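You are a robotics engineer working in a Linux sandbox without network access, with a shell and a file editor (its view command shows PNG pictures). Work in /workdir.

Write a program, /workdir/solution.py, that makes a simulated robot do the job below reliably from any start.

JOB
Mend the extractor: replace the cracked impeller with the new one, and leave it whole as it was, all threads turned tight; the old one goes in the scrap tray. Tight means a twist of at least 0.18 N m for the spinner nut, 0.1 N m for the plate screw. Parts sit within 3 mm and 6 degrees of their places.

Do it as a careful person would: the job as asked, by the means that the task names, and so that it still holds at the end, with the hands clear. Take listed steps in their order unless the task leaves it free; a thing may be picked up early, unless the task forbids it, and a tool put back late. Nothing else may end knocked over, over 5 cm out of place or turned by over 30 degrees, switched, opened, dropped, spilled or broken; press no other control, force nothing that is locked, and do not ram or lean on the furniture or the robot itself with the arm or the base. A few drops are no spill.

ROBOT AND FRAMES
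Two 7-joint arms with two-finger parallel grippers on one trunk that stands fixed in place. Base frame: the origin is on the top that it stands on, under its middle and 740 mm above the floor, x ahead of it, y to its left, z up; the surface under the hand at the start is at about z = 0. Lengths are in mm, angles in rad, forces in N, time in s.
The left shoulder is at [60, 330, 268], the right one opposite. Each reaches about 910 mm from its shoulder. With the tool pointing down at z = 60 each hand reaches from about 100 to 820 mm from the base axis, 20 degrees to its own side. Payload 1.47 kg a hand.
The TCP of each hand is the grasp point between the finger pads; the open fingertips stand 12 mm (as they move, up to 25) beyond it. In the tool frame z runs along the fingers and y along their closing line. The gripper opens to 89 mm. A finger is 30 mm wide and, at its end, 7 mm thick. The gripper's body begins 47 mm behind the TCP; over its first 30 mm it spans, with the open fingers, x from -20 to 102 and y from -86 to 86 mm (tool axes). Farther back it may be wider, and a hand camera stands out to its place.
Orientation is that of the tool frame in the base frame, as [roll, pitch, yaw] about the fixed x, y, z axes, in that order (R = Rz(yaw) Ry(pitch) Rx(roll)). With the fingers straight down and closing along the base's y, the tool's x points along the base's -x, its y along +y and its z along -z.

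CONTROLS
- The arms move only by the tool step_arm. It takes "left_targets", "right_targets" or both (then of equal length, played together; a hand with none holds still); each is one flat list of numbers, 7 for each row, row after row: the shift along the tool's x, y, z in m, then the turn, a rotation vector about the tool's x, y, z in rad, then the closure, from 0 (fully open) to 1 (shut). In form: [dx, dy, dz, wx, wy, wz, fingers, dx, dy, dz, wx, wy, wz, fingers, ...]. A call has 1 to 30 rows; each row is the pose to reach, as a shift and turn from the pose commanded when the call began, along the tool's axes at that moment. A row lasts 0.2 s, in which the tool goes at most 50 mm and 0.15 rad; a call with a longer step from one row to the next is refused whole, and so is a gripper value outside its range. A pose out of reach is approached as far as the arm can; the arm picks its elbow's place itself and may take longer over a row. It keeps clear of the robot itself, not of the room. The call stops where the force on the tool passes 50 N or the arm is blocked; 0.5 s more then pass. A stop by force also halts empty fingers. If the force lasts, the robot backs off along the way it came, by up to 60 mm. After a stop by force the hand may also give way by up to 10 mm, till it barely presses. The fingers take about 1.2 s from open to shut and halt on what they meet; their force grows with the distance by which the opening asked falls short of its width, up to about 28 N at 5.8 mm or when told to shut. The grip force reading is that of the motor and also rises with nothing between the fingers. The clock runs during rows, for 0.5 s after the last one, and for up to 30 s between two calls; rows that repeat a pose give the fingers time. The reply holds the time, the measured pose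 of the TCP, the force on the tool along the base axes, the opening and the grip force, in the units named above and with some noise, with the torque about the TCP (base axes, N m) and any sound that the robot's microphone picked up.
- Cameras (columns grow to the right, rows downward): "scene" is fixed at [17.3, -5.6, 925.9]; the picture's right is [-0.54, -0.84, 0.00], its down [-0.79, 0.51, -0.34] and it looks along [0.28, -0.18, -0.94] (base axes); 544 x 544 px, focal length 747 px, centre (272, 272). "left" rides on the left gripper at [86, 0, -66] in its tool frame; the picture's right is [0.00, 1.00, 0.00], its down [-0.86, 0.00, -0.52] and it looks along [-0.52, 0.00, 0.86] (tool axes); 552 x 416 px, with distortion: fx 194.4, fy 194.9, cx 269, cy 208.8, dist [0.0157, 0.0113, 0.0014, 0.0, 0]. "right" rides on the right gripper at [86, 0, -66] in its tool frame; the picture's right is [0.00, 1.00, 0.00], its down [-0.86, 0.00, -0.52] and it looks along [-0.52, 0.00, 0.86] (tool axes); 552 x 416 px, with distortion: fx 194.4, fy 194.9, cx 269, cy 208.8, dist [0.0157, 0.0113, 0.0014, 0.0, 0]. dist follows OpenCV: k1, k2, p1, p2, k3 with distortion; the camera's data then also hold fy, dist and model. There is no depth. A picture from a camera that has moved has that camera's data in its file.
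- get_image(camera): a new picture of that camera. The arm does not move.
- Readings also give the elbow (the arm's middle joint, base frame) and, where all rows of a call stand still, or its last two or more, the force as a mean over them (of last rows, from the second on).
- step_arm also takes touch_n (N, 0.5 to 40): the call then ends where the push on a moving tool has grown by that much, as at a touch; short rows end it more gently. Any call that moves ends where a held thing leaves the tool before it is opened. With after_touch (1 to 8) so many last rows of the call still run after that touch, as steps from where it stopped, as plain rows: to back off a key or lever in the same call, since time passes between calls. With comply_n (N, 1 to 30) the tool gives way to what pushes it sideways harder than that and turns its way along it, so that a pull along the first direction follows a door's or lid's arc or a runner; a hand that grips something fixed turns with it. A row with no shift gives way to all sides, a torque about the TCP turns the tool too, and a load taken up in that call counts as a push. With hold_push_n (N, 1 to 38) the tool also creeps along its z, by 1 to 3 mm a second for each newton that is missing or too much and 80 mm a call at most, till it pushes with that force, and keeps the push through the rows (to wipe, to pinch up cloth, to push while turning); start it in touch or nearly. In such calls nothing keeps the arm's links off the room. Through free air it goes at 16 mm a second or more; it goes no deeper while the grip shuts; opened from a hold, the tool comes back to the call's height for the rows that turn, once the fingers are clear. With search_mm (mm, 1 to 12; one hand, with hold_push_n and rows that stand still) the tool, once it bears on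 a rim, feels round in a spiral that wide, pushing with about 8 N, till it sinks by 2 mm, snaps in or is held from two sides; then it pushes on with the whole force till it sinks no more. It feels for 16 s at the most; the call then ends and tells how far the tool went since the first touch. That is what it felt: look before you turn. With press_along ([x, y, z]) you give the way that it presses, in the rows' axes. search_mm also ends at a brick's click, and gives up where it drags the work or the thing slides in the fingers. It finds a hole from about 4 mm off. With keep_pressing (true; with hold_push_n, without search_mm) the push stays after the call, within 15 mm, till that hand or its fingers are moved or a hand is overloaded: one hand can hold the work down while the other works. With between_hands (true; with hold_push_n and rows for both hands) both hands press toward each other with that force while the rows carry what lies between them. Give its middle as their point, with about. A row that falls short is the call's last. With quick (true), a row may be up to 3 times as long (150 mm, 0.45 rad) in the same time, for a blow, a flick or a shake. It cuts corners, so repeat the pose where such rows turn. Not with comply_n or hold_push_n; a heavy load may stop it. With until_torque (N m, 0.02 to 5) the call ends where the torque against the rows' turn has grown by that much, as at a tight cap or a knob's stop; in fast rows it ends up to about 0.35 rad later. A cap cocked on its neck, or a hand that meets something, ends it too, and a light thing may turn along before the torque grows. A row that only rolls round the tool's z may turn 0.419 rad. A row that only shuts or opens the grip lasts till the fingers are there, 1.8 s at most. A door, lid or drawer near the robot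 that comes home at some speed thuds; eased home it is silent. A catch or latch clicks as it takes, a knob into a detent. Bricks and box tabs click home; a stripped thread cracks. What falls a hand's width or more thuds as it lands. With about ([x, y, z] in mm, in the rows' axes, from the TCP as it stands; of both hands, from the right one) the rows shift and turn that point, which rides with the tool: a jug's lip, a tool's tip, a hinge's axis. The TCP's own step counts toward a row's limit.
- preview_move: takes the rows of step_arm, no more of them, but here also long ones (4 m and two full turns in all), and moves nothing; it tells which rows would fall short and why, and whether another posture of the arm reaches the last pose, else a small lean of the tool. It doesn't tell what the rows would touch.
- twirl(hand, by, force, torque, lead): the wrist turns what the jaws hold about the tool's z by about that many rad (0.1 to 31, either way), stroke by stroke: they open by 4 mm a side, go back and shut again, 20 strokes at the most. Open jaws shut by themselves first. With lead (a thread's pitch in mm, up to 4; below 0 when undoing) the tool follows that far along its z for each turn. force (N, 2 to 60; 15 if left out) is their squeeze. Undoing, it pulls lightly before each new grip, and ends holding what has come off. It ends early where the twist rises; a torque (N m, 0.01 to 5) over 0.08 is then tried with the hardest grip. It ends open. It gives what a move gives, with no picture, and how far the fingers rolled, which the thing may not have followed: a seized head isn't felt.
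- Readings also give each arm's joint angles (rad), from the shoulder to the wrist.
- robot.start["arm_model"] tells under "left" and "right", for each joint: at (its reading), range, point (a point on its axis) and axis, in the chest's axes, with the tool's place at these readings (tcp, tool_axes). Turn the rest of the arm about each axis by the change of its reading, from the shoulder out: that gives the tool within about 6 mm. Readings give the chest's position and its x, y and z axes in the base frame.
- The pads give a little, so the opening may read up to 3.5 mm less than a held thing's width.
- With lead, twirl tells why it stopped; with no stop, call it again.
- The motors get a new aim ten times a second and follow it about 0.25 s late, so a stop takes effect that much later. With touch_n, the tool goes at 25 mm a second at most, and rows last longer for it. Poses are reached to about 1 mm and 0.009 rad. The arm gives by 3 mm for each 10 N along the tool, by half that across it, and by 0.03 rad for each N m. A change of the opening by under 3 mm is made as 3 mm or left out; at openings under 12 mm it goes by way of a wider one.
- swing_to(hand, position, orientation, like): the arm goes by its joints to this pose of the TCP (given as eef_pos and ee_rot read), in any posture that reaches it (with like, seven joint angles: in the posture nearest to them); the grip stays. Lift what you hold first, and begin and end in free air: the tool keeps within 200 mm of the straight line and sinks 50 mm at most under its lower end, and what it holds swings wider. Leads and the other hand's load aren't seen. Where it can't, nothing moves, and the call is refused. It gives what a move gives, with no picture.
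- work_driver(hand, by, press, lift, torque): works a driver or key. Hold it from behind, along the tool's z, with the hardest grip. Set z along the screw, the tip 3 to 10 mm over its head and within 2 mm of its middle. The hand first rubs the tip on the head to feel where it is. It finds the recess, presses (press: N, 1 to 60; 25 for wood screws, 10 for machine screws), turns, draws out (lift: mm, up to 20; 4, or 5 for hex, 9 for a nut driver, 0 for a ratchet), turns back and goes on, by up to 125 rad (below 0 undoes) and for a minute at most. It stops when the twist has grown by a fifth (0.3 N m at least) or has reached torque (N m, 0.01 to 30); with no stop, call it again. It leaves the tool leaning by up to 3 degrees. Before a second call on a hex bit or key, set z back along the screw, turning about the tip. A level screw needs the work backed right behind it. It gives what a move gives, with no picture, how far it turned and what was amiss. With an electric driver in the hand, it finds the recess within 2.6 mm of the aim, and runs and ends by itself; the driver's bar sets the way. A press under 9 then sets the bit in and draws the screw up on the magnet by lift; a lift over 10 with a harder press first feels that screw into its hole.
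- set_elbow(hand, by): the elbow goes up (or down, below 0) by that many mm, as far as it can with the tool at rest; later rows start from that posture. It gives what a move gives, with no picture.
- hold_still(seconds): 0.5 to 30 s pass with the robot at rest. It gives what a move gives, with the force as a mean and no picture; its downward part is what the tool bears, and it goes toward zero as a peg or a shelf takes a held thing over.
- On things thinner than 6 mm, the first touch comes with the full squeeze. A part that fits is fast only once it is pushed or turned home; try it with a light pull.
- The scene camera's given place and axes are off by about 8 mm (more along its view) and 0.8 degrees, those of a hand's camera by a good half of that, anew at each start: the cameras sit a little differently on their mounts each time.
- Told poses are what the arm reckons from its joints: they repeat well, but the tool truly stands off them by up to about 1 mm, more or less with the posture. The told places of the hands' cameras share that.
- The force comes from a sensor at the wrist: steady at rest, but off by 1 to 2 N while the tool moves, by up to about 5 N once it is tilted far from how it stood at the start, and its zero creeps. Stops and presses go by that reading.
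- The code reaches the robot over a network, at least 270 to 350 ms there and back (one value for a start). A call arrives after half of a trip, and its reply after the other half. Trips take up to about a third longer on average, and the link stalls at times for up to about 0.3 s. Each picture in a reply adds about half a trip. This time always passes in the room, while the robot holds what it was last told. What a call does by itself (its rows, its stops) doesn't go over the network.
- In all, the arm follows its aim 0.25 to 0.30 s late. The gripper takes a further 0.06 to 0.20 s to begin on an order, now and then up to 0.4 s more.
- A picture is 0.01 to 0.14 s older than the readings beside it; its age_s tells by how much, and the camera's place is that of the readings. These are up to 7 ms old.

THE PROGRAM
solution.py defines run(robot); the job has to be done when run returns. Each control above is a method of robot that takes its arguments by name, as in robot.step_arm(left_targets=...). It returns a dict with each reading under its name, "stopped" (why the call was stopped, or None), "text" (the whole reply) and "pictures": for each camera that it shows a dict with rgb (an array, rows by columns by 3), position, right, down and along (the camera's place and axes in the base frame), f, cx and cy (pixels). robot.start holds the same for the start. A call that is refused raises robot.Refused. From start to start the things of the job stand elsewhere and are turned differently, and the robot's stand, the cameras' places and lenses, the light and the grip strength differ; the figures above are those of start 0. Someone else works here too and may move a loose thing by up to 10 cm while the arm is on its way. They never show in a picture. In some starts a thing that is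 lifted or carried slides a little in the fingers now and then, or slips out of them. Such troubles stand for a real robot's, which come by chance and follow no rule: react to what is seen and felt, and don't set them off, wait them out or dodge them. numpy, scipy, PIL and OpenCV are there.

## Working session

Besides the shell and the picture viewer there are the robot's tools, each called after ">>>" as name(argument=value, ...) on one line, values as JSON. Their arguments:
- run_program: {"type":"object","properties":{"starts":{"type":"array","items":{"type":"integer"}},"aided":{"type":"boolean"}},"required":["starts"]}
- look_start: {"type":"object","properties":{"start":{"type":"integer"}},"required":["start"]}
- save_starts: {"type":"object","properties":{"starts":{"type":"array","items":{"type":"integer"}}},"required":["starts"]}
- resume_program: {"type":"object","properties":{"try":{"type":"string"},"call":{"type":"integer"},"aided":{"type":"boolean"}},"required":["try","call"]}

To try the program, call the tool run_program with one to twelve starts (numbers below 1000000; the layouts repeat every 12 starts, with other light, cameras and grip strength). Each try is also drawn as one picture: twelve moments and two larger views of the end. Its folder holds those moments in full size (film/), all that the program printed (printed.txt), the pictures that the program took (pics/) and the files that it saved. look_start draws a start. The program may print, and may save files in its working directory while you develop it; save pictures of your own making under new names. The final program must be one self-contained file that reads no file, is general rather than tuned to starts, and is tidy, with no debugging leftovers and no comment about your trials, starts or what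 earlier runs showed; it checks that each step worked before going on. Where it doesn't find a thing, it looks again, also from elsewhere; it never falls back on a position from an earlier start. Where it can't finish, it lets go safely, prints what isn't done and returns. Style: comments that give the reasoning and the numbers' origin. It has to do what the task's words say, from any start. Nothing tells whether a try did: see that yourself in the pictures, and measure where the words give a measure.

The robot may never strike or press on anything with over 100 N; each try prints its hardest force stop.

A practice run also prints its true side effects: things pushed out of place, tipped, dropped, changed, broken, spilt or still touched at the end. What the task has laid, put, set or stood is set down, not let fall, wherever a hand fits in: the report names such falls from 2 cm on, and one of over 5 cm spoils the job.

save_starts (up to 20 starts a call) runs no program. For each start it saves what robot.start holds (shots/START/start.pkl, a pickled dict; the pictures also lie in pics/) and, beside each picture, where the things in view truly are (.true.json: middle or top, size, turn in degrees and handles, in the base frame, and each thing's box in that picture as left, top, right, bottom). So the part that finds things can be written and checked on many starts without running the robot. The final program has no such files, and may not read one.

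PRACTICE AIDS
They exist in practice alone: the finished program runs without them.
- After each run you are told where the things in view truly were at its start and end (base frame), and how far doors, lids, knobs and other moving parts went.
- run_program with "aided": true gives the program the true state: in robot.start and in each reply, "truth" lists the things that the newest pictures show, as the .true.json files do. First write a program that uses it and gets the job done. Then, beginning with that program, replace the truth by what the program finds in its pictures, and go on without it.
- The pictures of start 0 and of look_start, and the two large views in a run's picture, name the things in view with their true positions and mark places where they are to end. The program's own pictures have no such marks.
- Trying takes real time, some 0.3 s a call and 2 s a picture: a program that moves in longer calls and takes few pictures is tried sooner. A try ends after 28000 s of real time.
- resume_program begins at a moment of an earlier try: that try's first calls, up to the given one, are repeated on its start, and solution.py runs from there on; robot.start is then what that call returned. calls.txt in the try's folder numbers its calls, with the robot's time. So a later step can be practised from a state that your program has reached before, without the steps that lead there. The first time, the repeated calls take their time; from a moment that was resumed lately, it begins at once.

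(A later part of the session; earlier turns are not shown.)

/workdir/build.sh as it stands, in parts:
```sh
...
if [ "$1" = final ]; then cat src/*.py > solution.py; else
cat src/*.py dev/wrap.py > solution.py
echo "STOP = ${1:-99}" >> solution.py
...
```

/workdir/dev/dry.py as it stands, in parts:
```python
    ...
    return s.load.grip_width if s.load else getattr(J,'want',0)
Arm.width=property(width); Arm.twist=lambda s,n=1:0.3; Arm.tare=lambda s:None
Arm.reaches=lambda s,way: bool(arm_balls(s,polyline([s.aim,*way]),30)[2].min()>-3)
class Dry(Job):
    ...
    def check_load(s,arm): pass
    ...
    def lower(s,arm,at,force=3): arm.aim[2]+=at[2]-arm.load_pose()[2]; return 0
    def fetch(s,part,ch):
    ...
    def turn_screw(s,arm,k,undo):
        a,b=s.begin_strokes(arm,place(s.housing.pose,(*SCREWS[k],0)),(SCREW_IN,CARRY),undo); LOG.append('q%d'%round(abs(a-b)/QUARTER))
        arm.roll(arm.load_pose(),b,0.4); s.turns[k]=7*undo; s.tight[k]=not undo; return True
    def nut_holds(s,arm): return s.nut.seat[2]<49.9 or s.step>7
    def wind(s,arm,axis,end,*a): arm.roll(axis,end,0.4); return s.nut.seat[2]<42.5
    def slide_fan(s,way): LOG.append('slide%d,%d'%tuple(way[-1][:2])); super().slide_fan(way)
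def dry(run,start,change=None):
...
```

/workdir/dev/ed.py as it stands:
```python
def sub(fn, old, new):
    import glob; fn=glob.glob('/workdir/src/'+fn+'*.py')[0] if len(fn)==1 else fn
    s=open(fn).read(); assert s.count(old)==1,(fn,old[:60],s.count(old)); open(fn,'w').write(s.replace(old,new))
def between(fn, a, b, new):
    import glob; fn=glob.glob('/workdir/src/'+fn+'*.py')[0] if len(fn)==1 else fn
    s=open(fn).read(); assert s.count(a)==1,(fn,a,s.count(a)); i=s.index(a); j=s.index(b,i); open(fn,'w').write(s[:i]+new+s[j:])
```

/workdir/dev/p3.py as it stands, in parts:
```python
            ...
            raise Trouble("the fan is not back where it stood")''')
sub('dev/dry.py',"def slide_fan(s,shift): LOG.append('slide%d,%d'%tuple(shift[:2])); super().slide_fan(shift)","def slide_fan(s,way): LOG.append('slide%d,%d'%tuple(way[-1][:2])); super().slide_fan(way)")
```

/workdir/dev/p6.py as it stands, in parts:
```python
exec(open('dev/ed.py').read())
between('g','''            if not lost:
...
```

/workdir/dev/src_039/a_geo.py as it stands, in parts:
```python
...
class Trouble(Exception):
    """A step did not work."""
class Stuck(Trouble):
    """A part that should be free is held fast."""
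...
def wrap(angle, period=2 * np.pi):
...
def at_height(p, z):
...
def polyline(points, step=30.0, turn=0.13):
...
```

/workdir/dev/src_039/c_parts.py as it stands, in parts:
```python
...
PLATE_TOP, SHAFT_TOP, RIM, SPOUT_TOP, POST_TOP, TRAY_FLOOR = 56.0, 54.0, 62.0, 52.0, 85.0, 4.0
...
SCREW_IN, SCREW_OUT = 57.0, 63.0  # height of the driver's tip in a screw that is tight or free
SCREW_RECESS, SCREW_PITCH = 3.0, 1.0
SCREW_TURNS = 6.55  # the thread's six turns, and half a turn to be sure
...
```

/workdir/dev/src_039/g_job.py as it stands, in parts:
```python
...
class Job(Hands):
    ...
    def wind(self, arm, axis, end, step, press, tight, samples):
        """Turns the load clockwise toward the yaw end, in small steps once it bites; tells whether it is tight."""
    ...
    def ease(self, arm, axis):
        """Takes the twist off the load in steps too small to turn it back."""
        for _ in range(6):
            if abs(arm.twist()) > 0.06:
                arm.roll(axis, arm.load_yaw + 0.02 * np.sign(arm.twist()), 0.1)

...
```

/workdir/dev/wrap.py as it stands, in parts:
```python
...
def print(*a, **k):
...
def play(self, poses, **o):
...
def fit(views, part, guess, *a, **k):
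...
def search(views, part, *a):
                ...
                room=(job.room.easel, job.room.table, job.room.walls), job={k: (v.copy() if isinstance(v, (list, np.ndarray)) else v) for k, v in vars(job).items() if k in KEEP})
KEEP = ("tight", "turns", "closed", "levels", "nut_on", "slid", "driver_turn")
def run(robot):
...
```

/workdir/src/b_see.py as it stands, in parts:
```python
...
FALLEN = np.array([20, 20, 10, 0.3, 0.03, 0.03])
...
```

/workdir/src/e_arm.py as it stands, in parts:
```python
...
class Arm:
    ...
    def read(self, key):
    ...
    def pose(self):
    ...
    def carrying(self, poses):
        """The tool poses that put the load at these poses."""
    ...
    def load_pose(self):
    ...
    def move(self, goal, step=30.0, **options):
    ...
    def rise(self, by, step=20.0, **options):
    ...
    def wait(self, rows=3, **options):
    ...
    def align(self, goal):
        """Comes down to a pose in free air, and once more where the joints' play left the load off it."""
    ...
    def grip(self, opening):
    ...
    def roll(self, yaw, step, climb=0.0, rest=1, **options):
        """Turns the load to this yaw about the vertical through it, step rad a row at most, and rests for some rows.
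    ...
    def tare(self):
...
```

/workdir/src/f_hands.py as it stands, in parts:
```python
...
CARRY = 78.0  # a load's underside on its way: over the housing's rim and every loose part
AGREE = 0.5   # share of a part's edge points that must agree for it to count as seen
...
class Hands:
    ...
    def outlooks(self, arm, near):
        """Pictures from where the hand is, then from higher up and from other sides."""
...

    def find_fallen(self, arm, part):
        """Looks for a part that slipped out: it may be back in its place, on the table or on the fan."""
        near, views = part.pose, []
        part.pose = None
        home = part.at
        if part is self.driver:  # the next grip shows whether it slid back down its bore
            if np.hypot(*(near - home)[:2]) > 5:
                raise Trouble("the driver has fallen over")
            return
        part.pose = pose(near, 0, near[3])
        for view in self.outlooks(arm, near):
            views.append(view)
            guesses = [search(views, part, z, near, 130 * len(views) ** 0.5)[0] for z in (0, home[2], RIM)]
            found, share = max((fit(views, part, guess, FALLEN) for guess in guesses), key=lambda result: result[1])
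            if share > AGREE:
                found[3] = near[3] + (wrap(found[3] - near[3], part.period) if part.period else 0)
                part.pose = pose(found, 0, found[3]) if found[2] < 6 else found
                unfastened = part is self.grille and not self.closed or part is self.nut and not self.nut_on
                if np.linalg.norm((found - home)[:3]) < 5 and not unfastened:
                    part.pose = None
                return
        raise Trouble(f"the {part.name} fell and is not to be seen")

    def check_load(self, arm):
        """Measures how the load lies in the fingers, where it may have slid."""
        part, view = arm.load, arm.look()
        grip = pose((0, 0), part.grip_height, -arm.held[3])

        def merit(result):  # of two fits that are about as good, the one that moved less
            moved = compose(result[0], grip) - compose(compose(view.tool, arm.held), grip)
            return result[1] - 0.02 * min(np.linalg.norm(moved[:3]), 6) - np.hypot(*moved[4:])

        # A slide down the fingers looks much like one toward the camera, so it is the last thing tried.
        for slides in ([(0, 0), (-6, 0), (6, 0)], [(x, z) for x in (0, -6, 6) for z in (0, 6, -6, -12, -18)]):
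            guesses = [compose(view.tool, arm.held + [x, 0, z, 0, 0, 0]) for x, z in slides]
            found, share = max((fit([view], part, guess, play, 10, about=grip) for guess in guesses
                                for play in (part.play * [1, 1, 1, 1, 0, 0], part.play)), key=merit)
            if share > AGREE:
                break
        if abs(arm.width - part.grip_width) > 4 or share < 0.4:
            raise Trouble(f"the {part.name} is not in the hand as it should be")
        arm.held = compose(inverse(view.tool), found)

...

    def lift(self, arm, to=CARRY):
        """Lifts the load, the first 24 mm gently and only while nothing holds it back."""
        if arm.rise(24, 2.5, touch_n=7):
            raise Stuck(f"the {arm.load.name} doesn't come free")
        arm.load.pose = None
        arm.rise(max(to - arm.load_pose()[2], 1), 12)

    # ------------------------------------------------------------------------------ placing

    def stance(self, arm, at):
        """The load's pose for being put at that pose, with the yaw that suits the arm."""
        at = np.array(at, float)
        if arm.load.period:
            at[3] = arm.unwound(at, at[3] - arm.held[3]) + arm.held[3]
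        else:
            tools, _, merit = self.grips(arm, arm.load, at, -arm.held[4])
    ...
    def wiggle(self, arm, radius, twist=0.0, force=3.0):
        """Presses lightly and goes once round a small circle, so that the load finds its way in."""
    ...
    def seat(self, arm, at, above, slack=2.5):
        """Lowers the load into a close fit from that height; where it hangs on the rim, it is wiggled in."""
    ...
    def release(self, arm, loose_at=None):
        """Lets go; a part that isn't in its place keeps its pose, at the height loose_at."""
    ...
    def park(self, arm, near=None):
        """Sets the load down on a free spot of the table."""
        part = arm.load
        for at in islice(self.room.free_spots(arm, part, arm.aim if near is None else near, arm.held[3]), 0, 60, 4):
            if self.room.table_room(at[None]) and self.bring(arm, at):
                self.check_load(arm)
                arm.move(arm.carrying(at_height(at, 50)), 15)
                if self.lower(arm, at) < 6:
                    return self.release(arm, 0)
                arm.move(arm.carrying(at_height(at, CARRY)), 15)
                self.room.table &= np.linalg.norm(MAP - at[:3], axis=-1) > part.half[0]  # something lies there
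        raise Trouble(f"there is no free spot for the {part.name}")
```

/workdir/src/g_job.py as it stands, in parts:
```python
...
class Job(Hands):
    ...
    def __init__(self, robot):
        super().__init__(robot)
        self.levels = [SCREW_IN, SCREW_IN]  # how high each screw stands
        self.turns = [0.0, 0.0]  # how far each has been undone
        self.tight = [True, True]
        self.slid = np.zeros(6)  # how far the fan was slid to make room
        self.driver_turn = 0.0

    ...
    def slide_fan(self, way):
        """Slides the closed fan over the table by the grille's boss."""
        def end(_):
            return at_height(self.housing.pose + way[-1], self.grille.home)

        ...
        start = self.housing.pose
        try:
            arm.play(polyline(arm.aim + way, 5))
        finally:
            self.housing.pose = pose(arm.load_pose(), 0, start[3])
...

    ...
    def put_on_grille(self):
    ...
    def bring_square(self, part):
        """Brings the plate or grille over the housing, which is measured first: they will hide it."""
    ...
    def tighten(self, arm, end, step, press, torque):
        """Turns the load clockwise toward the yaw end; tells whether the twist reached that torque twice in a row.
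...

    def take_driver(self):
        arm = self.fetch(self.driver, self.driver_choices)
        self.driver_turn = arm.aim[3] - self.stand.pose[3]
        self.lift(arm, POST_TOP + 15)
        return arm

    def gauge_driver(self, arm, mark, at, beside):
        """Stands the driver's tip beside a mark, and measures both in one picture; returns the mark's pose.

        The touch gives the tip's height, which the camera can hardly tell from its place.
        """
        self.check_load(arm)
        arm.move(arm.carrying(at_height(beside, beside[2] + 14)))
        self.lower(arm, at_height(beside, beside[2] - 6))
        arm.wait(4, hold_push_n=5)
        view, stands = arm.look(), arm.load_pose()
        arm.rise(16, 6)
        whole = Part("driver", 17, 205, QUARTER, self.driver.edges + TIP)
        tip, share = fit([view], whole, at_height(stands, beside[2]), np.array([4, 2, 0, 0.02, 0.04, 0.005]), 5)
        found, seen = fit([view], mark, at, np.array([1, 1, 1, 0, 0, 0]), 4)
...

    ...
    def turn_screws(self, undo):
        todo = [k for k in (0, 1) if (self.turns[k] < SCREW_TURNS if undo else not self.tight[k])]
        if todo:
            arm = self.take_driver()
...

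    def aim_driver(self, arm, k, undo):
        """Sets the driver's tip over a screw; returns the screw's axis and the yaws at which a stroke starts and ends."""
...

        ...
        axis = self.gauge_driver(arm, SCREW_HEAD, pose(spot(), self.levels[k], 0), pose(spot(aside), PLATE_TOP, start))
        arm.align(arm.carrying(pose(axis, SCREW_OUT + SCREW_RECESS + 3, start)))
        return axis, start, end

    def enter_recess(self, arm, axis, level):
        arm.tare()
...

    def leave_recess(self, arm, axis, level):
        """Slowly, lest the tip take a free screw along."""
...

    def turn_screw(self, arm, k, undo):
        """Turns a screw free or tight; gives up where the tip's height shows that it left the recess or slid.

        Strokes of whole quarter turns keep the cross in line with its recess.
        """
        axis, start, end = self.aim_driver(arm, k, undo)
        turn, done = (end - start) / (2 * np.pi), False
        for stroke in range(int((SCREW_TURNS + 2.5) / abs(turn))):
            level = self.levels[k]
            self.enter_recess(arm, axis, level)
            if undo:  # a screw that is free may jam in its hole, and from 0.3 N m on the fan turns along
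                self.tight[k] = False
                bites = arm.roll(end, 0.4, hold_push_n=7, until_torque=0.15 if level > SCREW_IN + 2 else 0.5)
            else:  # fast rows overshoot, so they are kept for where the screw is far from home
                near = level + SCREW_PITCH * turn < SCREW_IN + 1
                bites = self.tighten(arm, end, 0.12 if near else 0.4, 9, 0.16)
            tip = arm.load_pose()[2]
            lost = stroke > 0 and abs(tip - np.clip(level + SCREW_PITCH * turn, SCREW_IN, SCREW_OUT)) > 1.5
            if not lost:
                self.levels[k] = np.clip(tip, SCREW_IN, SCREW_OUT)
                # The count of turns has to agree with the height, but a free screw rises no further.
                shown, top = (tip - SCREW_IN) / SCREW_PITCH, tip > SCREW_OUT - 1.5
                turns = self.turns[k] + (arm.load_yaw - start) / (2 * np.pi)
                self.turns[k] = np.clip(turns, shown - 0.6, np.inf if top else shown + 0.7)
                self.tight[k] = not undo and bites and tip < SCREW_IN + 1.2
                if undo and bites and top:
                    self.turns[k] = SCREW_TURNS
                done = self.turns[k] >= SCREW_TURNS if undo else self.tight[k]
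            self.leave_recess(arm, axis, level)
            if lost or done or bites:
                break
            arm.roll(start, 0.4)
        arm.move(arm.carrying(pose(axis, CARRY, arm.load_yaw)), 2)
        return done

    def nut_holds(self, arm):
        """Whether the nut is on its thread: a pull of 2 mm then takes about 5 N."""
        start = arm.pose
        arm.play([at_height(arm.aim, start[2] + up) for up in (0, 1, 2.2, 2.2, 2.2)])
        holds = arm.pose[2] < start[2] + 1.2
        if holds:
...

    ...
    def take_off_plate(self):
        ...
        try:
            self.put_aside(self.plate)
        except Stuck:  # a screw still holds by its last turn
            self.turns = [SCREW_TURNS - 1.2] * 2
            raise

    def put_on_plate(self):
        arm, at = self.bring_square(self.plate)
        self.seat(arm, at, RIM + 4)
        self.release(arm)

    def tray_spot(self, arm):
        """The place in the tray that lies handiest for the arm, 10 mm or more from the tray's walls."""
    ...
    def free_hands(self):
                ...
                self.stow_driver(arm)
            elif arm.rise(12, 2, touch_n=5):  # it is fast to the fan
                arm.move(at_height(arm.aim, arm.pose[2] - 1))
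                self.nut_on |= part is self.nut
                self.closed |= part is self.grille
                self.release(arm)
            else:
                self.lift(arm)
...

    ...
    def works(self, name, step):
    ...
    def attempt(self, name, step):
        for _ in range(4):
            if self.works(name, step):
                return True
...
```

```bash
cd /workdir; cat > /tmp/e1.py <<'EOF'
exec(open('dev/ed.py').read())
# ---- hands
between('f', '    def find_fallen(self, arm, part):', '    def check_load(self, arm):', '''    def fastened(self, part):
        return part is self.grille and self.closed or part is self.nut and self.nut_on

    def find_fallen(self, arm, part):
        """Looks for a part that slipped out: it may be back in its place, on the table or on the fan."""
        near, views = part.pose, []
        part.pose = None
        home = part.at
        if part is self.driver:  # the next grip shows whether it slid back down its bore
            if np.hypot(*(near - home)[:2]) > 5:
                raise Trouble("the driver has fallen over")
            return
        home[3] += wrap(near[3] - home[3]) - wrap(near[3] - home[3], part.period or 1e-9)
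        part.pose = pose(near, 0, near[3])
        for view in self.outlooks(arm, near):
            views.append(view)
            if len(views) < 2:  # one picture doesn't tell the height
                continue
            guesses = [search(views, part, z, near, 130 * (len(views) - 1) ** 0.5)[0] for z in (0, home[2], RIM)]
            found, share = max((fit(views, part, guess, FALLEN) for guess in guesses), key=lambda result: result[1])
            seated, seated_share = fit(views, part, home)
            back = seated_share > max(share - 0.1, AGREE) and np.linalg.norm((seated - home)[:3]) < 4
            if back and (self.fastened(part) or part not in (self.grille, self.nut)):
                part.pose = None
                return
            if share > AGREE:
                found[3] = near[3] + (wrap(found[3] - near[3], part.period) if part.period else 0)
                part.pose = pose(found, 0, found[3]) if found[2] < 6 else found
                return
        raise Trouble(f"the {part.name} fell and is not to be seen")

''')
sub('f', '''        home[3] += wrap(near[3] - home[3]) - wrap(near[3] - home[3], part.period or 1e-9)
''', '')
between('f', '    def lift(self, arm, to=CARRY):', '    # ------------------------------------------------------------------------------ placing', '''    def lift(self, arm, to=CARRY):
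        """Lifts the load, the first 24 mm gently. What is held back is set down again and let go."""
        part, start = arm.load, arm.aim
        if arm.rise(24, 2.5, touch_n=7):
            arm.move(start, 2.5)
            if not part.aside:
                self.closed |= part is self.grille
                self.nut_on |= part is self.nut
            self.release(arm, 0 if part.aside else None)
            raise Stuck(f"the {part.name} doesn't come free")
        part.pose = None
        arm.rise(max(to - arm.load_pose()[2], 1), 12)

''')
sub('f', "if self.lower(arm, at) < 6:\n                    return self.release(arm, 0)", "if self.lower(arm, at) < 8:\n                    return self.release(arm, 0)")
# ---- job
sub('g', '''        self.tight = [True, True]
''', '''        self.tight = [True, True]
        self.caught = [False, False]  # whether it may hang by the very start of its thread
''')
sub('g', '''            arm.play(polyline(arm.aim + way, 5))
''', '''            arm.play(polyline(arm.aim + way, 5), touch_n=15)  # it slides with 5 N
''')
between('g', '    def take_driver(self):', '    def gauge_driver(', '''    def take_driver(self):
        """Draws the driver from its stand. If it slides in the fingers, it goes straight back for a new grip."""
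        arm = self.fetch(self.driver, self.driver_choices)
        start, width = arm.aim, arm.width
        self.driver_turn = start[3] - self.stand.pose[3]
        self.lift(arm, POST_TOP + 15)
        try:
            self.check_load(arm)
            if abs(arm.width - width) > 0.5 or arm.load_pose()[2] < POST_TOP + 7:
                raise Trouble("the driver slid in the fingers")
        except Trouble:
            if arm.width > self.driver.grip_width / 2:
                arm.move(start, 5, touch_n=10)
                if arm.pose[2] < start[2] + 40:  # the tip is well inside the bore
                    self.release(arm)
            raise
        return arm

''')
sub('g', '''        todo = [k for k in (0, 1) if (self.turns[k] < SCREW_TURNS if undo else not self.tight[k])]
''', '''        todo = [k for k in (0, 1) if (self.turns[k] < SCREW_TURNS or self.caught[k] if undo else not self.tight[k])]
''')
sub('g', '''        arm.align(arm.carrying(pose(axis, SCREW_OUT + SCREW_RECESS + 3, start)))
''', '''        if np.linalg.norm(arm.held[:3]) > self.driver.grip_height + 17:  # the fingers are then on its cap
            raise Trouble("the driver has slid too far down the fingers")
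        arm.align(arm.carrying(pose(axis, SCREW_OUT + SCREW_RECESS + 3, start)))
''')
between('g', '    def enter_recess(self, arm, axis, level):', '    def leave_recess(', '''    def enter_recess(self, arm, axis, level, undo):
        arm.tare()
        self.lower(arm, pose(axis, level, 0))
        arm.wait(2, hold_push_n=7)
        # A twist to and fro would make a free screw catch its thread and jam.
        free = level > SCREW_OUT - 1.5
        if arm.load_pose()[2] > level + 1.5 and not (free and undo):
            self.wiggle(arm, 1.0, 0 if free else 0.2, 4)

''')
between('g', '    def turn_screw(self, arm, k, undo):', '    def nut_holds(', '''    def turn_screw(self, arm, k, undo):
        """Turns a screw free or tight; gives up where the tip's height shows that it left the recess or slid.

        Strokes of whole quarter turns keep the cross in line with its recess.
        """
        caught, self.caught[k] = self.caught[k], False
        axis, start, end = self.aim_driver(arm, k, undo)
        if caught:  # a screw that has only just caught its thread jams, but runs true once it is further in
            arm.roll(min(start + np.pi, end), 0.4)
            self.enter_recess(arm, axis, self.levels[k], False)
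            arm.roll(start, 0.2, hold_push_n=7, until_torque=0.15)
            self.turns[k] = SCREW_TURNS - 1.2
            self.leave_recess(arm, axis, self.levels[k])
            arm.roll(start, 0.4)
        turn, done = (end - start) / (2 * np.pi), False
        for stroke in range(int((SCREW_TURNS + 2.5) / abs(turn))):
            level = self.levels[k]
            self.enter_recess(arm, axis, level, undo)
            if undo:  # from 0.3 N m on the fan turns along, which only the first loosening may take
                self.tight[k] = False
                bites = arm.roll(end, 0.4, hold_push_n=7, until_torque=0.15 if level > SCREW_IN + 2 else 0.5)
            else:  # fast rows overshoot, so they are kept for where the screw is far from home
                near = level + SCREW_PITCH * turn < SCREW_IN + 1
                bites = self.tighten(arm, end, 0.12 if near else 0.4, 9, 0.16)
            tip = arm.load_pose()[2]
            top = tip > SCREW_OUT - 1.5
            lost = stroke > 0 and abs(tip - np.clip(level + SCREW_PITCH * turn, SCREW_IN, SCREW_OUT)) > 1.5
            if not lost:
                self.levels[k] = np.clip(tip, SCREW_IN, SCREW_OUT)
                # The count of turns has to agree with the height, but a free screw rises no further.
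                shown, turns = (tip - SCREW_IN) / SCREW_PITCH, self.turns[k] + (arm.load_yaw - start) / (2 * np.pi)
                self.turns[k] = np.clip(turns, shown - 0.6, np.inf if top else shown + 0.7)
                self.tight[k] = not undo and bites and tip < SCREW_IN + 1.2
                self.caught[k] = undo and bites and top
                done = self.turns[k] >= SCREW_TURNS and not self.caught[k] if undo else self.tight[k]
            if bites and top and not undo:  # it went in askew
                arm.roll(start, 0.2, hold_push_n=4, until_torque=0.15)
            self.leave_recess(arm, axis, level)
            if lost or done or bites:
                break
            arm.roll(start, 0.4)
        arm.move(arm.carrying(pose(axis, CARRY, arm.load_yaw)), 2)
        return done

''')
sub('g', '''        except Stuck:  # a screw still holds by its last turn
            self.turns = [SCREW_TURNS - 1.2] * 2
''', '''        except Stuck:  # a screw still holds by its last turn
            self.caught = [True, True]
''')
sub('g', '''    def put_on_plate(self):
        arm, at = self.bring_square(self.plate)
        self.seat(arm, at, RIM + 4)
        self.release(arm)
''', '''    def put_on_plate(self):
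        if self.plate.pose is not None:
            arm, at = self.bring_square(self.plate)
            self.seat(arm, at, RIM + 4)
            self.release(arm)
''')
sub('g', '''            elif arm.rise(12, 2, touch_n=5):  # it is fast to the fan
                arm.move(at_height(arm.aim, arm.pose[2] - 1))
                self.nut_on |= part is self.nut
                self.closed |= part is self.grille
                self.release(arm)
''', '''            elif self.fastened(part):
                self.release(arm)
''')
sub('g', "        for _ in range(4):\n            if self.works(name, step):", "        for _ in range(6):\n            if self.works(name, step):")
sub('dev/wrap.py', 'KEEP = ("tight", ', 'KEEP = ("caught", "tight", ')
sub('dev/dry.py', "Arm.twist=lambda s,n=1:0.3;", "Arm.twist=0.0;")
sub('dev/dry.py', "arm.roll(arm.load_pose(),b,0.4)", "arm.roll(b,0.4)")
sub('dev/dry.py', "    def wind(s,arm,axis,end,*a): arm.roll(axis,end,0.4); return", "    def tighten(s,arm,end,*a): arm.roll(end,0.4); return")
EOF
python3 /tmp/e1.py && ./build.sh 99 && time python3 dev/dry.py 35 48 52 55 2>&1 | tail -8; grep -n "put_on_grille" -A16 src/g_job.py | head -24
```

```text
48 0 ok cpu 5 gri:l @320,160 dri:r q3 q3 pla:l @420,340 nut:r @340,-60 old:l(0.12) new:l nut:l pla:l dri:r q3 q3 gri:l
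52 4 ok cpu 7 gri:r @300,160 dri:l q3 q3 pla:l @200,540 nut:r @340,-220 old:r(0.12) new:r(0.22) nut:r pla:l dri:l q3 q3 gri:l
55 7 ok cpu 9 slide100,-40 gri:l(0.20) gri:l @280,440 dri:l q3 q3 pla:l @480,420 nut:l @200,-220 old:r new:l(0.12) nut:l pla:l dri:l q3 q3 gri:l slide-100,40 gri:l(0.20)
231:    def put_on_grille(self):
232-        arm, at = self.bring_square(self.grille)
233-        self.seat(arm, at, RIM + 4, 6)
234-        for force in (3, 3, 12, 22, 32, 38):
235-            if force == 3:
236-                self.wiggle(arm, 1.2, 0.014)
237-            else:
238-                arm.wait(8, hold_push_n=force)
239-            if "snap" in arm.reply["text"]:
240-                break
241-        else:
242-            arm.move(arm.pose, 2)
243-            raise Trouble("the grille doesn't snap in")
244-        arm.move(arm.pose, 2)
245-        self.closed = True
246-        self.release(arm)
247-
--
630:                ("snapping on the grille", self.put_on_grille),
631-                ("sliding the fan back", self.restore_fan),
632-                ("taking the hands clear", self.free_hands)]
633-
634-    def works(self, name, step):
635-        try:
real	0m21.787s
user	0m21.156s
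sys	0m0.438s
```

```bash
cd /workdir; cat > /tmp/e2.py <<'EOF'
exec(open('dev/ed.py').read())
sub('g', '''    def put_on_grille(self):
        arm, at =''', '''    def put_on_grille(self):
        if self.closed:
            return
        arm, at =''')
EOF
python3 /tmp/e2.py; python3 - <<'EOF'
import re,glob
for f in sorted(glob.glob('/workdir/runs/0[34][169]_start*/log.txt')):
    L=[l for l in open(f) if l.startswith('  #')]
    out=[]
    for i,l in enumerate(L):
        if ' lift ' in l and ' lift ' not in L[i-1]:
            w=[float(re.search(r' w([\d.]+) ',x).group(1)) for x in L[i-1:i+2]]
            if 29<w[0]<33: out.append(w)
    print(f.split('/')[3],out)
EOF
```

```text
036_start60 [[31.7, 31.7, 31.7]]
036_start61 [[31.7, 31.7, 31.7]]
036_start62 [[31.6, 31.6, 31.6]]
036_start63 [[31.6, 31.6, 31.6]]
036_start64 [[30.0, 30.0, 30.0]]
036_start65 [[29.6, 29.6, 29.6]]
036_start66 [[29.6, 29.6, 29.6]]
036_start67 [[29.7, 29.7, 29.7]]
036_start68 [[31.6, 31.6, 31.6]]
036_start69 [[29.5, 29.5, 29.5]]
036_start70 []
036_start71 [[31.7, 31.7, 31.7]]
039_start72 [[31.5, 31.5, 31.5]]
039_start73 [[31.6, 31.6, 31.6], [31.6, 31.6, 31.6], [31.6, 31.6, 31.6], [31.6, 31.6, 31.6]]
039_start74 [[31.7, 31.7, 31.7], [31.7, 31.7, 31.7]]
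039_start75 [[31.4, 31.4, 31.4], [31.4, 31.4, 31.4]]
039_start76 [[30.1, 30.1, 30.1], [29.4, 29.4, 29.4]]
039_start77 [[29.7, 29.0, 29.0]]
039_start78 [[29.6, 29.6, 29.6], [30.0, 30.0, 30.0], [29.6, 29.6, 29.6], [29.6, 29.6, 29.6], [30.0, 30.0, 30.0]]
039_start79 [[29.6, 29.6, 29.6], [29.3, 29.3, 29.3]]
039_start80 [[31.7, 31.7, 31.7], [31.7, 31.7, 31.7]]
039_start81 [[29.5, 29.5, 29.5], [29.2, 29.2, 29.2], [29.2, 29.2, 29.2], [29.2, 29.2, 29.2]]
039_start82 [[31.6, 31.6, 31.6]]
039_start83 [[31.5, 31.5, 31.5], [31.5, 31.5, 31.5], [31.5, 31.5, 31.5], [31.5, 31.5, 31.5]]
041_start84 [[31.6, 31.6, 31.6]]
041_start85 [[31.7, 31.7, 31.7]]
041_start88 [[29.5, 29.5, 29.5]]
041_start89 [[29.6, 29.6, 29.6]]
041_start92 [[31.6, 31.6, 31.6]]
041_start95 [[31.6, 31.6, 31.6]]
```

```bash
cd /workdir; ./build.sh 99; cp -r src dev/src_042
```

```text
(no output)
```

>>> run_program(starts=[96,97,98,99,100,101,102,103,104,105,106,107], aided=true)

```text
start 96: the program ran to its end; ended at 743 s after 357 calls; force stops 0; side effects: none; picture: runs/042_start96/film.png
truly, at the start (base frame, mm): fan housing middle [237.0, -176.0, 31.0], turned -102.0 degrees; new impeller middle [190.0, 25.0, 17.0], turned -106.0 degrees; inlet plate middle [220.0, -173.0, 59.0], turned -102.0 degrees; spinner nut middle [220.0, -173.0, 52.0], turned -102.0 degrees; plate screw middle [208.0, -233.0, 51.0], turned -102.0 degrees; fan grille middle [220.0, -173.0, 73.0], turned -102.0 degrees; cracked impeller middle [220.0, -173.0, 29.0], turned -102.0 degrees; scrap tray top [234.0, -389.0, 4.0], turned -109.0 degrees; fan leaflet middle [525.0, -156.0, 133.0], turned -93.0 degrees; cross screwdriver middle [91.0, -513.0, 114.0], turned -125.0 degrees; scrap tray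 middle [234.0, -389.0, 15.0], turned -109.0 degrees; screwdriver stand middle [53.0, -524.0, 43.0], turned -121.0 degrees
truly, at the end (base frame, mm): fan housing middle [237.0, -174.0, 31.0], turned -101.0 degrees; new impeller middle [190.0, 25.0, 17.0], turned -106.0 degrees; spinner nut middle [340.0, -60.0, 10.0], turned 29.0 degrees; fan grille middle [321.0, 160.0, 16.0], turned -33.0 degrees; cracked impeller middle [225.0, -200.0, 71.0], turned 152.0 degrees; scrap tray top [234.0, -389.0, 4.0], turned -109.0 degrees; cross screwdriver middle [91.0, -514.0, 114.0], turned -125.0 degrees; scrap tray middle [234.0, -389.0, 15.0], turned -109.0 degrees; fan leaflet middle [525.0, -156.0, 133.0], turned -93.0 degrees
While putting the cracked impeller in the tray: left hand: stopped in row 23 (left hand): the held thing left the tool; the commanded pose is now the measured one.
While freeing the hands: the old impeller fell and is not to be seen.
While putting the cracked impeller in the tray: no hand can reach the old impeller.
While putting the cracked impeller in the tray: no hand can reach the old impeller.
While putting the cracked impeller in the tray: no hand can reach the old impeller.
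While putting the cracked impeller in the tray: no hand can reach the old impeller.
While putting the cracked impeller in the tray: no hand can reach the old impeller.
== FAILED putting the cracked impeller in the tray

start 97: the program ran to its end; ended at 1454 s after 688 calls; force stops 0; side effects: none; picture: runs/042_start97/film.png
truly, at the start (base frame, mm): fan housing middle [175.0, -135.0, 31.0], turned -29.0 degrees; new impeller middle [182.0, 126.0, 17.0], turned -155.0 degrees; inlet plate middle [167.0, -150.0, 59.0], turned -29.0 degrees; spinner nut middle [167.0, -150.0, 52.0], turned -29.0 degrees; plate screw middle [220.0, -180.0, 51.0], turned -29.0 degrees; fan grille middle [167.0, -150.0, 73.0], turned -29.0 degrees; cracked impeller middle [167.0, -150.0, 29.0], turned -29.0 degrees; scrap tray top [322.0, -402.0, 4.0], turned -68.0 degrees; fan leaflet middle [492.0, -60.0, 133.0], turned -77.0 degrees; scrap tray middle [322.0, -402.0, 15.0], turned -68.0 degrees; screwdriver stand middle [111.0, -503.0, 43.0], turned -85.0 degrees
truly, at the end (base frame, mm): fan housing middle [176.0, -137.0, 31.0], turned -28.0 degrees; new impeller middle [167.0, -152.0, 29.0], turned -161.0 degrees; inlet plate middle [167.0, -152.0, 59.0], turned -28.0 degrees; spinner nut middle [168.0, -152.0, 52.0], turned 145.0 degrees; plate screw middle [114.0, -124.0, 51.0], turned -176.0 degrees; plate screw middle [222.0, -181.0, 51.0], turned -16.0 degrees; fan grille middle [168.0, -152.0, 73.0], turned -28.0 degrees; cracked impeller middle [337.0, -417.0, 21.0], turned -109.0 degrees; scrap tray top [322.0, -402.0, 4.0], turned -68.0 degrees; cross screwdriver middle [136.0, -472.0, 114.0], turned -91.0 degrees; scrap tray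 middle [322.0, -402.0, 15.0], turned -68.0 degrees; screwdriver stand middle [112.0, -503.0, 43.0], turned -85.0 degrees; fan leaflet middle [492.0, -60.0, 133.0], turned -77.0 degrees
== DONE

start 98: the program ran to its end; ended at 1648 s after 752 calls; force stops 0; side effects: none; picture: runs/042_start98/film.png
truly, at the start (base frame, mm): fan housing middle [193.0, -96.0, 31.0], turned -77.0 degrees; new impeller middle [158.0, 90.0, 17.0], turned -149.0 degrees; inlet plate middle [176.0, -100.0, 59.0], turned -77.0 degrees; spinner nut middle [176.0, -100.0, 52.0], turned -77.0 degrees; fan grille middle [176.0, -100.0, 73.0], turned -77.0 degrees; cracked impeller middle [176.0, -100.0, 29.0], turned -77.0 degrees; scrap tray top [313.0, -310.0, 4.0], turned -108.0 degrees; fan leaflet middle [460.0, 15.0, 133.0], turned -94.0 degrees; scrap tray middle [313.0, -310.0, 15.0], turned -108.0 degrees; screwdriver stand middle [87.0, -457.0, 43.0], turned -89.0 degrees
truly, at the end (base frame, mm): fan housing middle [194.0, -94.0, 31.0], turned -74.0 degrees; new impeller middle [178.0, -99.0, 29.0], turned -156.0 degrees; inlet plate middle [178.0, -99.0, 59.0], turned -74.0 degrees; spinner nut middle [177.0, -99.0, 52.0], turned 162.0 degrees; plate screw middle [195.0, -157.0, 51.0], turned 159.0 degrees; fan grille middle [177.0, -99.0, 73.0], turned -74.0 degrees; cracked impeller middle [326.0, -296.0, 21.0], turned -135.0 degrees; scrap tray top [313.0, -310.0, 4.0], turned -108.0 degrees; cross screwdriver middle [114.0, -426.0, 114.0], turned -88.0 degrees; scrap tray middle [313.0, -310.0, 15.0], turned -108.0 degrees; screwdriver stand middle [87.0, -456.0, 43.0], turned -89.0 degrees
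== DONE

start 99: the program ran to its end; ended at 777 s after 377 calls; force stops 0; side effects: xf driver is still touched; picture: runs/042_start99/film.png
truly, at the start (base frame, mm): fan housing middle [184.0, -141.0, 31.0], turned -97.0 degrees; new impeller middle [214.0, 71.0, 17.0], turned 61.0 degrees; inlet plate middle [167.0, -139.0, 59.0], turned -97.0 degrees; spinner nut middle [167.0, -139.0, 52.0], turned -97.0 degrees; fan grille middle [167.0, -139.0, 73.0], turned -97.0 degrees; cracked impeller middle [167.0, -139.0, 29.0], turned -97.0 degrees; scrap tray top [239.0, -436.0, 4.0], turned -75.0 degrees; fan leaflet middle [496.0, -272.0, 133.0], turned -79.0 degrees; scrap tray middle [239.0, -436.0, 15.0], turned -75.0 degrees
truly, at the end (base frame, mm): fan housing middle [184.0, -142.0, 31.0], turned -97.0 degrees; new impeller middle [214.0, 71.0, 17.0], turned 61.0 degrees; inlet plate middle [166.0, -140.0, 59.0], turned -97.0 degrees; spinner nut middle [166.0, -140.0, 52.0], turned -97.0 degrees; plate screw middle [174.0, -80.0, 57.0], turned 110.0 degrees; plate screw middle [159.0, -201.0, 57.0], turned 144.0 degrees; fan grille middle [401.0, 80.0, 16.0], turned -101.0 degrees; cracked impeller middle [166.0, -140.0, 29.0], turned -97.0 degrees; scrap tray top [239.0, -436.0, 4.0], turned -75.0 degrees; cross screwdriver middle [171.0, -82.0, 203.0], turned -167.0 degrees; fan leaflet middle [496.0, -272.0, 133.0], turned -79.0 degrees
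While undoing the plate screws: the driver slid in the fingers.
While undoing the plate screws: the driver slid in the fingers.
While undoing the plate screws: the driver slid in the fingers.
While undoing the plate screws: there is no way back to the stand.
While freeing the hands: there is no way back to the stand.
While freeing the hands: there is no way back to the stand.
While freeing the hands: there is no way back to the stand.
== FAILED undoing the plate screws

start 100: the program ran to its end; ended at 1625 s after 780 calls; force stops 0; side effects: none; picture: runs/042_start100/film.png
truly, at the start (base frame, mm): fan housing middle [241.0, -50.0, 31.0], turned 51.0 degrees; new impeller middle [10.0, -165.0, 17.0], turned -151.0 degrees; inlet plate middle [255.0, -61.0, 59.0], turned 51.0 degrees; plate screw middle [293.0, -13.0, 51.0], turned 51.0 degrees; fan grille middle [255.0, -61.0, 73.0], turned 51.0 degrees; cracked impeller middle [255.0, -61.0, 29.0], turned 51.0 degrees; scrap tray top [126.0, 174.0, 4.0], turned 95.0 degrees; cross screwdriver middle [292.0, 350.0, 114.0], turned 117.0 degrees; screwdriver stand middle [299.0, 389.0, 43.0], turned 122.0 degrees; scrap tray middle [126.0, 174.0, 15.0], turned 95.0 degrees
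truly, at the end (base frame, mm): fan housing middle [246.0, -56.0, 31.0], turned 51.0 degrees; new impeller middle [259.0, -67.0, 29.0], turned 149.0 degrees; inlet plate middle [259.0, -67.0, 59.0], turned 51.0 degrees; spinner nut middle [259.0, -67.0, 52.0], turned -123.0 degrees; plate screw middle [221.0, -114.0, 51.0], turned -34.0 degrees; plate screw middle [297.0, -19.0, 51.0], turned -120.0 degrees; fan grille middle [259.0, -67.0, 73.0], turned 51.0 degrees; cracked impeller middle [117.0, 156.0, 21.0], turned -44.0 degrees; scrap tray top [126.0, 174.0, 4.0], turned 95.0 degrees; cross screwdriver middle [291.0, 347.0, 114.0], turned 134.0 degrees; screwdriver stand middle [299.0, 387.0, 43.0], turned 121.0 degrees; scrap tray middle [126.0, 174.0, 15.0], turned 95.0 degrees
While tightening the plate screws: left hand: stopped in row 5 (left hand): the held thing left the tool; the commanded pose is now the measured one.
== DONE

start 101: the program ran to its end; ended at 849 s after 486 calls; force stops 0; side effects: none; picture: runs/042_start101/film.png
truly, at the start (base frame, mm): fan housing middle [230.0, -57.0, 31.0], turned -110.0 degrees; new impeller middle [121.0, 131.0, 17.0], turned 90.0 degrees; inlet plate middle [214.0, -51.0, 59.0], turned -110.0 degrees; fan grille middle [214.0, -51.0, 73.0], turned -110.0 degrees; cracked impeller middle [214.0, -51.0, 29.0], turned -110.0 degrees; scrap tray top [241.0, -305.0, 4.0], turned -89.0 degrees; fan leaflet middle [483.0, -150.0, 133.0], turned -94.0 degrees; scrap tray middle [241.0, -305.0, 15.0], turned -89.0 degrees
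truly, at the end (base frame, mm): fan housing middle [231.0, -54.0, 31.0], turned -107.0 degrees; new impeller middle [121.0, 131.0, 17.0], turned 90.0 degrees; inlet plate middle [401.0, -521.0, 7.0], turned 167.0 degrees; spinner nut middle [260.0, -560.0, 10.0], turned -66.0 degrees; plate screw middle [462.0, -534.0, 9.0], turned 26.0 degrees; plate screw middle [342.0, -507.0, 9.0], turned 19.0 degrees; fan grille middle [300.0, 179.0, 16.0], turned -61.0 degrees; cracked impeller middle [479.0, 200.0, 17.0], turned -62.0 degrees; scrap tray top [241.0, -305.0, 4.0], turned -89.0 degrees; cross screwdriver middle [195.0, -436.0, 114.0], turned -75.0 degrees; scrap tray middle [241.0, -305.0, 15.0], turned -89.0 degrees; fan leaflet middle [483.0, -150.0, 133.0], turned -94.0 degrees; screwdriver stand middle [172.0, -467.0, 43.0], turned -85.0 degrees
While putting the cracked impeller in the tray: there is no way to the tray with the old impeller.
While putting the cracked impeller in the tray: there is no way to the tray with the old impeller.
While putting the cracked impeller in the tray: there is no way to the tray with the old impeller.
While putting the cracked impeller in the tray: there is no way to the tray with the old impeller.
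While putting the cracked impeller in the tray: there is no way to the tray with the old impeller.
While putting the cracked impeller in the tray: there is no way to the tray with the old impeller.
== FAILED putting the cracked impeller in the tray

start 102: the program ran to its end; ended at 1409 s after 686 calls; force stops 0; side effects: none; picture: runs/042_start102/film.png
truly, at the start (base frame, mm): fan housing middle [185.0, -31.0, 31.0], turned -36.0 degrees; new impeller middle [210.0, 236.0, 17.0], turned -102.0 degrees; inlet plate middle [175.0, -45.0, 59.0], turned -36.0 degrees; plate screw middle [225.0, -81.0, 51.0], turned -36.0 degrees; fan grille middle [175.0, -45.0, 73.0], turned -36.0 degrees; cracked impeller middle [175.0, -45.0, 29.0], turned -36.0 degrees; scrap tray top [270.0, -271.0, 4.0], turned -83.0 degrees; fan leaflet middle [495.0, -136.0, 133.0], turned -89.0 degrees; screwdriver stand middle [170.0, -449.0, 43.0], turned -93.0 degrees; scrap tray middle [270.0, -271.0, 15.0], turned -83.0 degrees
truly, at the end (base frame, mm): fan housing middle [177.0, -24.0, 31.0], turned -34.0 degrees; new impeller middle [168.0, -38.0, 29.0], turned -91.0 degrees; inlet plate middle [168.0, -38.0, 59.0], turned -34.0 degrees; spinner nut middle [168.0, -38.0, 52.0], turned 150.0 degrees; plate screw middle [117.0, -4.0, 51.0], turned 122.0 degrees; fan grille middle [168.0, -38.0, 73.0], turned -34.0 degrees; cracked impeller middle [275.0, -253.0, 21.0], turned -89.0 degrees; scrap tray top [270.0, -271.0, 4.0], turned -83.0 degrees; cross screwdriver middle [199.0, -422.0, 114.0], turned -73.0 degrees; scrap tray middle [270.0, -271.0, 15.0], turned -83.0 degrees; screwdriver stand middle [170.0, -448.0, 43.0], turned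 -94.0 degrees; fan leaflet middle [495.0, -136.0, 133.0], turned -89.0 degrees
== DONE

start 103: the program ran to its end; ended at 1546 s after 777 calls; force stops 0; side effects: none; picture: runs/042_start103/film.png
truly, at the start (base frame, mm): fan housing middle [85.0, 158.0, 31.0], turned -96.0 degrees; new impeller middle [265.0, 260.0, 17.0], turned -82.0 degrees; inlet plate middle [67.0, 160.0, 59.0], turned -96.0 degrees; fan grille middle [67.0, 160.0, 73.0], turned -96.0 degrees; cracked impeller middle [67.0, 160.0, 29.0], turned -96.0 degrees; scrap tray top [276.0, -66.0, 4.0], turned -104.0 degrees; fan leaflet middle [486.0, 38.0, 133.0], turned -94.0 degrees; scrap tray middle [276.0, -66.0, 15.0], turned -104.0 degrees
truly, at the end (base frame, mm): fan housing middle [185.0, 120.0, 31.0], turned -96.0 degrees; new impeller middle [168.0, 122.0, 29.0], turned -178.0 degrees; inlet plate middle [168.0, 122.0, 59.0], turned -95.0 degrees; spinner nut middle [168.0, 122.0, 52.0], turned 112.0 degrees; plate screw middle [172.0, 181.0, 58.0], turned -14.0 degrees; plate screw middle [162.0, 62.0, 51.0], turned 136.0 degrees; fan grille middle [279.0, 439.0, 16.0], turned -2.0 degrees; cracked impeller middle [278.0, -86.0, 21.0], turned -135.0 degrees; scrap tray top [276.0, -66.0, 4.0], turned -104.0 degrees; cross screwdriver middle [59.0, -100.0, 114.0], turned -67.0 degrees
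While tightening the plate screws: the driver's tip and the screw are not where they should be.
While tightening the plate screws: the driver's tip and the screw are not where they should be.
While tightening the plate screws: the driver's tip and the screw are not where they should be.
While tightening the plate screws: the driver's tip and the screw are not where they should be.
While tightening the plate screws: the driver's tip and the screw are not where they should be.
While tightening the plate screws: the driver's tip and the screw are not where they should be.
== FAILED tightening the plate screws

start 104: the program ran to its end; ended at 1397 s after 660 calls; force stops 0; side effects: none; picture: runs/042_start104/film.png
truly, at the start (base frame, mm): fan housing middle [204.0, -123.0, 31.0], turned -44.0 degrees; new impeller middle [289.0, 82.0, 17.0], turned 147.0 degrees; inlet plate middle [192.0, -135.0, 59.0], turned -44.0 degrees; spinner nut middle [192.0, -135.0, 52.0], turned -44.0 degrees; plate screw middle [235.0, -178.0, 51.0], turned -44.0 degrees; fan grille middle [192.0, -135.0, 73.0], turned -44.0 degrees; cracked impeller middle [192.0, -135.0, 29.0], turned -44.0 degrees; scrap tray top [233.0, -438.0, 4.0], turned -102.0 degrees; fan leaflet middle [504.0, -171.0, 133.0], turned -93.0 degrees; scrap tray middle [233.0, -438.0, 15.0], turned -102.0 degrees; cross screwdriver middle [44.0, -508.0, 114.0], turned -84.0 degrees
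truly, at the end (base frame, mm): fan housing middle [206.0, -120.0, 31.0], turned -43.0 degrees; new impeller middle [194.0, -132.0, 29.0], turned 129.0 degrees; inlet plate middle [194.0, -132.0, 59.0], turned -43.0 degrees; spinner nut middle [194.0, -132.0, 52.0], turned 115.0 degrees; fan grille middle [194.0, -132.0, 73.0], turned -43.0 degrees; cracked impeller middle [245.0, -467.0, 21.0], turned -156.0 degrees; scrap tray top [233.0, -438.0, 4.0], turned -102.0 degrees; fan leaflet middle [504.0, -171.0, 133.0], turned -93.0 degrees; scrap tray middle [233.0, -438.0, 15.0], turned -102.0 degrees; cross screwdriver middle [43.0, -507.0, 114.0], turned -72.0 degrees
While putting the cracked impeller in the tray: the old impeller is not in the hand as it should be.
== DONE

start 105: the program ran to its end; ended at 1287 s after 622 calls; force stops 0; side effects: none; picture: runs/042_start105/film.png
truly, at the start (base frame, mm): fan housing middle [191.0, 111.0, 31.0], turned -97.0 degrees; new impeller middle [216.0, 406.0, 17.0], turned -167.0 degrees; inlet plate middle [174.0, 113.0, 59.0], turned -97.0 degrees; fan grille middle [174.0, 113.0, 73.0], turned -97.0 degrees; scrap tray top [246.0, -119.0, 4.0], turned -90.0 degrees; fan leaflet middle [472.0, 102.0, 133.0], turned -99.0 degrees; cross screwdriver middle [133.0, -106.0, 114.0], turned -97.0 degrees; scrap tray middle [246.0, -119.0, 15.0], turned -90.0 degrees
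truly, at the end (base frame, mm): fan housing middle [195.0, 107.0, 31.0], turned -95.0 degrees; new impeller middle [178.0, 109.0, 29.0], turned 119.0 degrees; inlet plate middle [178.0, 109.0, 59.0], turned -95.0 degrees; spinner nut middle [178.0, 109.0, 52.0], turned 52.0 degrees; plate screw middle [172.0, 48.0, 51.0], turned 145.0 degrees; fan grille middle [178.0, 109.0, 73.0], turned -95.0 degrees; cracked impeller middle [236.0, -99.0, 21.0], turned -90.0 degrees; scrap tray top [246.0, -119.0, 4.0], turned -90.0 degrees; cross screwdriver middle [132.0, -106.0, 114.0], turned -80.0 degrees; fan leaflet middle [472.0, 102.0, 133.0], turned -99.0 degrees; scrap tray middle [246.0, -119.0, 15.0], turned -90.0 degrees
== DONE

start 106: the program ran to its end; ended at 998 s after 460 calls; force stops 0; side effects: xf worn is still touched; picture: runs/042_start106/film.png
truly, at the start (base frame, mm): fan housing middle [89.0, -154.0, 31.0], turned -87.0 degrees; new impeller middle [133.0, 2.0, 17.0], turned 165.0 degrees; inlet plate middle [72.0, -155.0, 59.0], turned -87.0 degrees; fan grille middle [72.0, -155.0, 73.0], turned -87.0 degrees; scrap tray top [227.0, -358.0, 4.0], turned -82.0 degrees; fan leaflet middle [437.0, -250.0, 133.0], turned -85.0 degrees; scrap tray middle [227.0, -358.0, 15.0], turned -82.0 degrees; screwdriver stand middle [43.0, -494.0, 43.0], turned -90.0 degrees
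truly, at the end (base frame, mm): fan housing middle [170.0, -152.0, 31.0], turned -87.0 degrees; new impeller middle [133.0, 2.0, 17.0], turned 165.0 degrees; inlet plate middle [301.0, 299.0, 7.0], turned -171.0 degrees; spinner nut middle [440.0, 79.0, 10.0], turned 124.0 degrees; plate screw middle [241.0, 288.0, 9.0], turned 153.0 degrees; fan grille middle [300.0, 79.0, 16.0], turned -75.0 degrees; cracked impeller middle [460.0, 180.0, 95.0], turned -20.0 degrees; scrap tray top [227.0, -358.0, 4.0], turned -82.0 degrees; fan leaflet middle [437.0, -250.0, 133.0], turned -85.0 degrees; cross screwdriver middle [71.0, -465.0, 114.0], turned -107.0 degrees; scrap tray middle [227.0, -358.0, 15.0], turned -82.0 degrees
While putting the cracked impeller in the tray: the old impeller is not in the hand as it should be.
While putting the cracked impeller in the tray: the old impeller is not in the hand as it should be.
While freeing the hands: there is no free spot for the old impeller.
While freeing the hands: the old impeller is not in the hand as it should be.
While freeing the hands: the old impeller is not in the hand as it should be.
== FAILED putting the cracked impeller in the tray

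start 107: the program ran to its end; ended at 1432 s after 691 calls; force stops 0; side effects: none; picture: runs/042_start107/film.png
truly, at the start (base frame, mm): fan housing middle [231.0, -185.0, 31.0], turned -87.0 degrees; new impeller middle [176.0, 11.0, 17.0], turned 114.0 degrees; inlet plate middle [214.0, -186.0, 59.0], turned -87.0 degrees; spinner nut middle [214.0, -186.0, 52.0], turned -87.0 degrees; plate screw middle [218.0, -247.0, 51.0], turned -87.0 degrees; fan grille middle [214.0, -186.0, 73.0], turned -87.0 degrees; cracked impeller middle [214.0, -186.0, 29.0], turned -87.0 degrees; scrap tray top [271.0, -408.0, 4.0], turned -91.0 degrees; fan leaflet middle [497.0, -119.0, 133.0], turned -84.0 degrees; scrap tray middle [271.0, -408.0, 15.0], turned -91.0 degrees; screwdriver stand middle [98.0, -518.0, 43.0], turned -82.0 degrees
truly, at the end (base frame, mm): fan housing middle [233.0, -186.0, 31.0], turned -87.0 degrees; new impeller middle [216.0, -186.0, 29.0], turned 117.0 degrees; inlet plate middle [216.0, -187.0, 59.0], turned -87.0 degrees; spinner nut middle [216.0, -187.0, 52.0], turned -124.0 degrees; plate screw middle [213.0, -126.0, 51.0], turned 170.0 degrees; plate screw middle [220.0, -248.0, 51.0], turned -169.0 degrees; fan grille middle [216.0, -187.0, 73.0], turned -87.0 degrees; cracked impeller middle [279.0, -426.0, 21.0], turned -158.0 degrees; scrap tray top [271.0, -408.0, 4.0], turned -91.0 degrees; cross screwdriver middle [121.0, -487.0, 114.0], turned -88.0 degrees; scrap tray middle [271.0, -408.0, 15.0], turned -91.0 degrees; fan leaflet middle [497.0, -119.0, 133.0], turned -84.0 degrees
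== DONE
```

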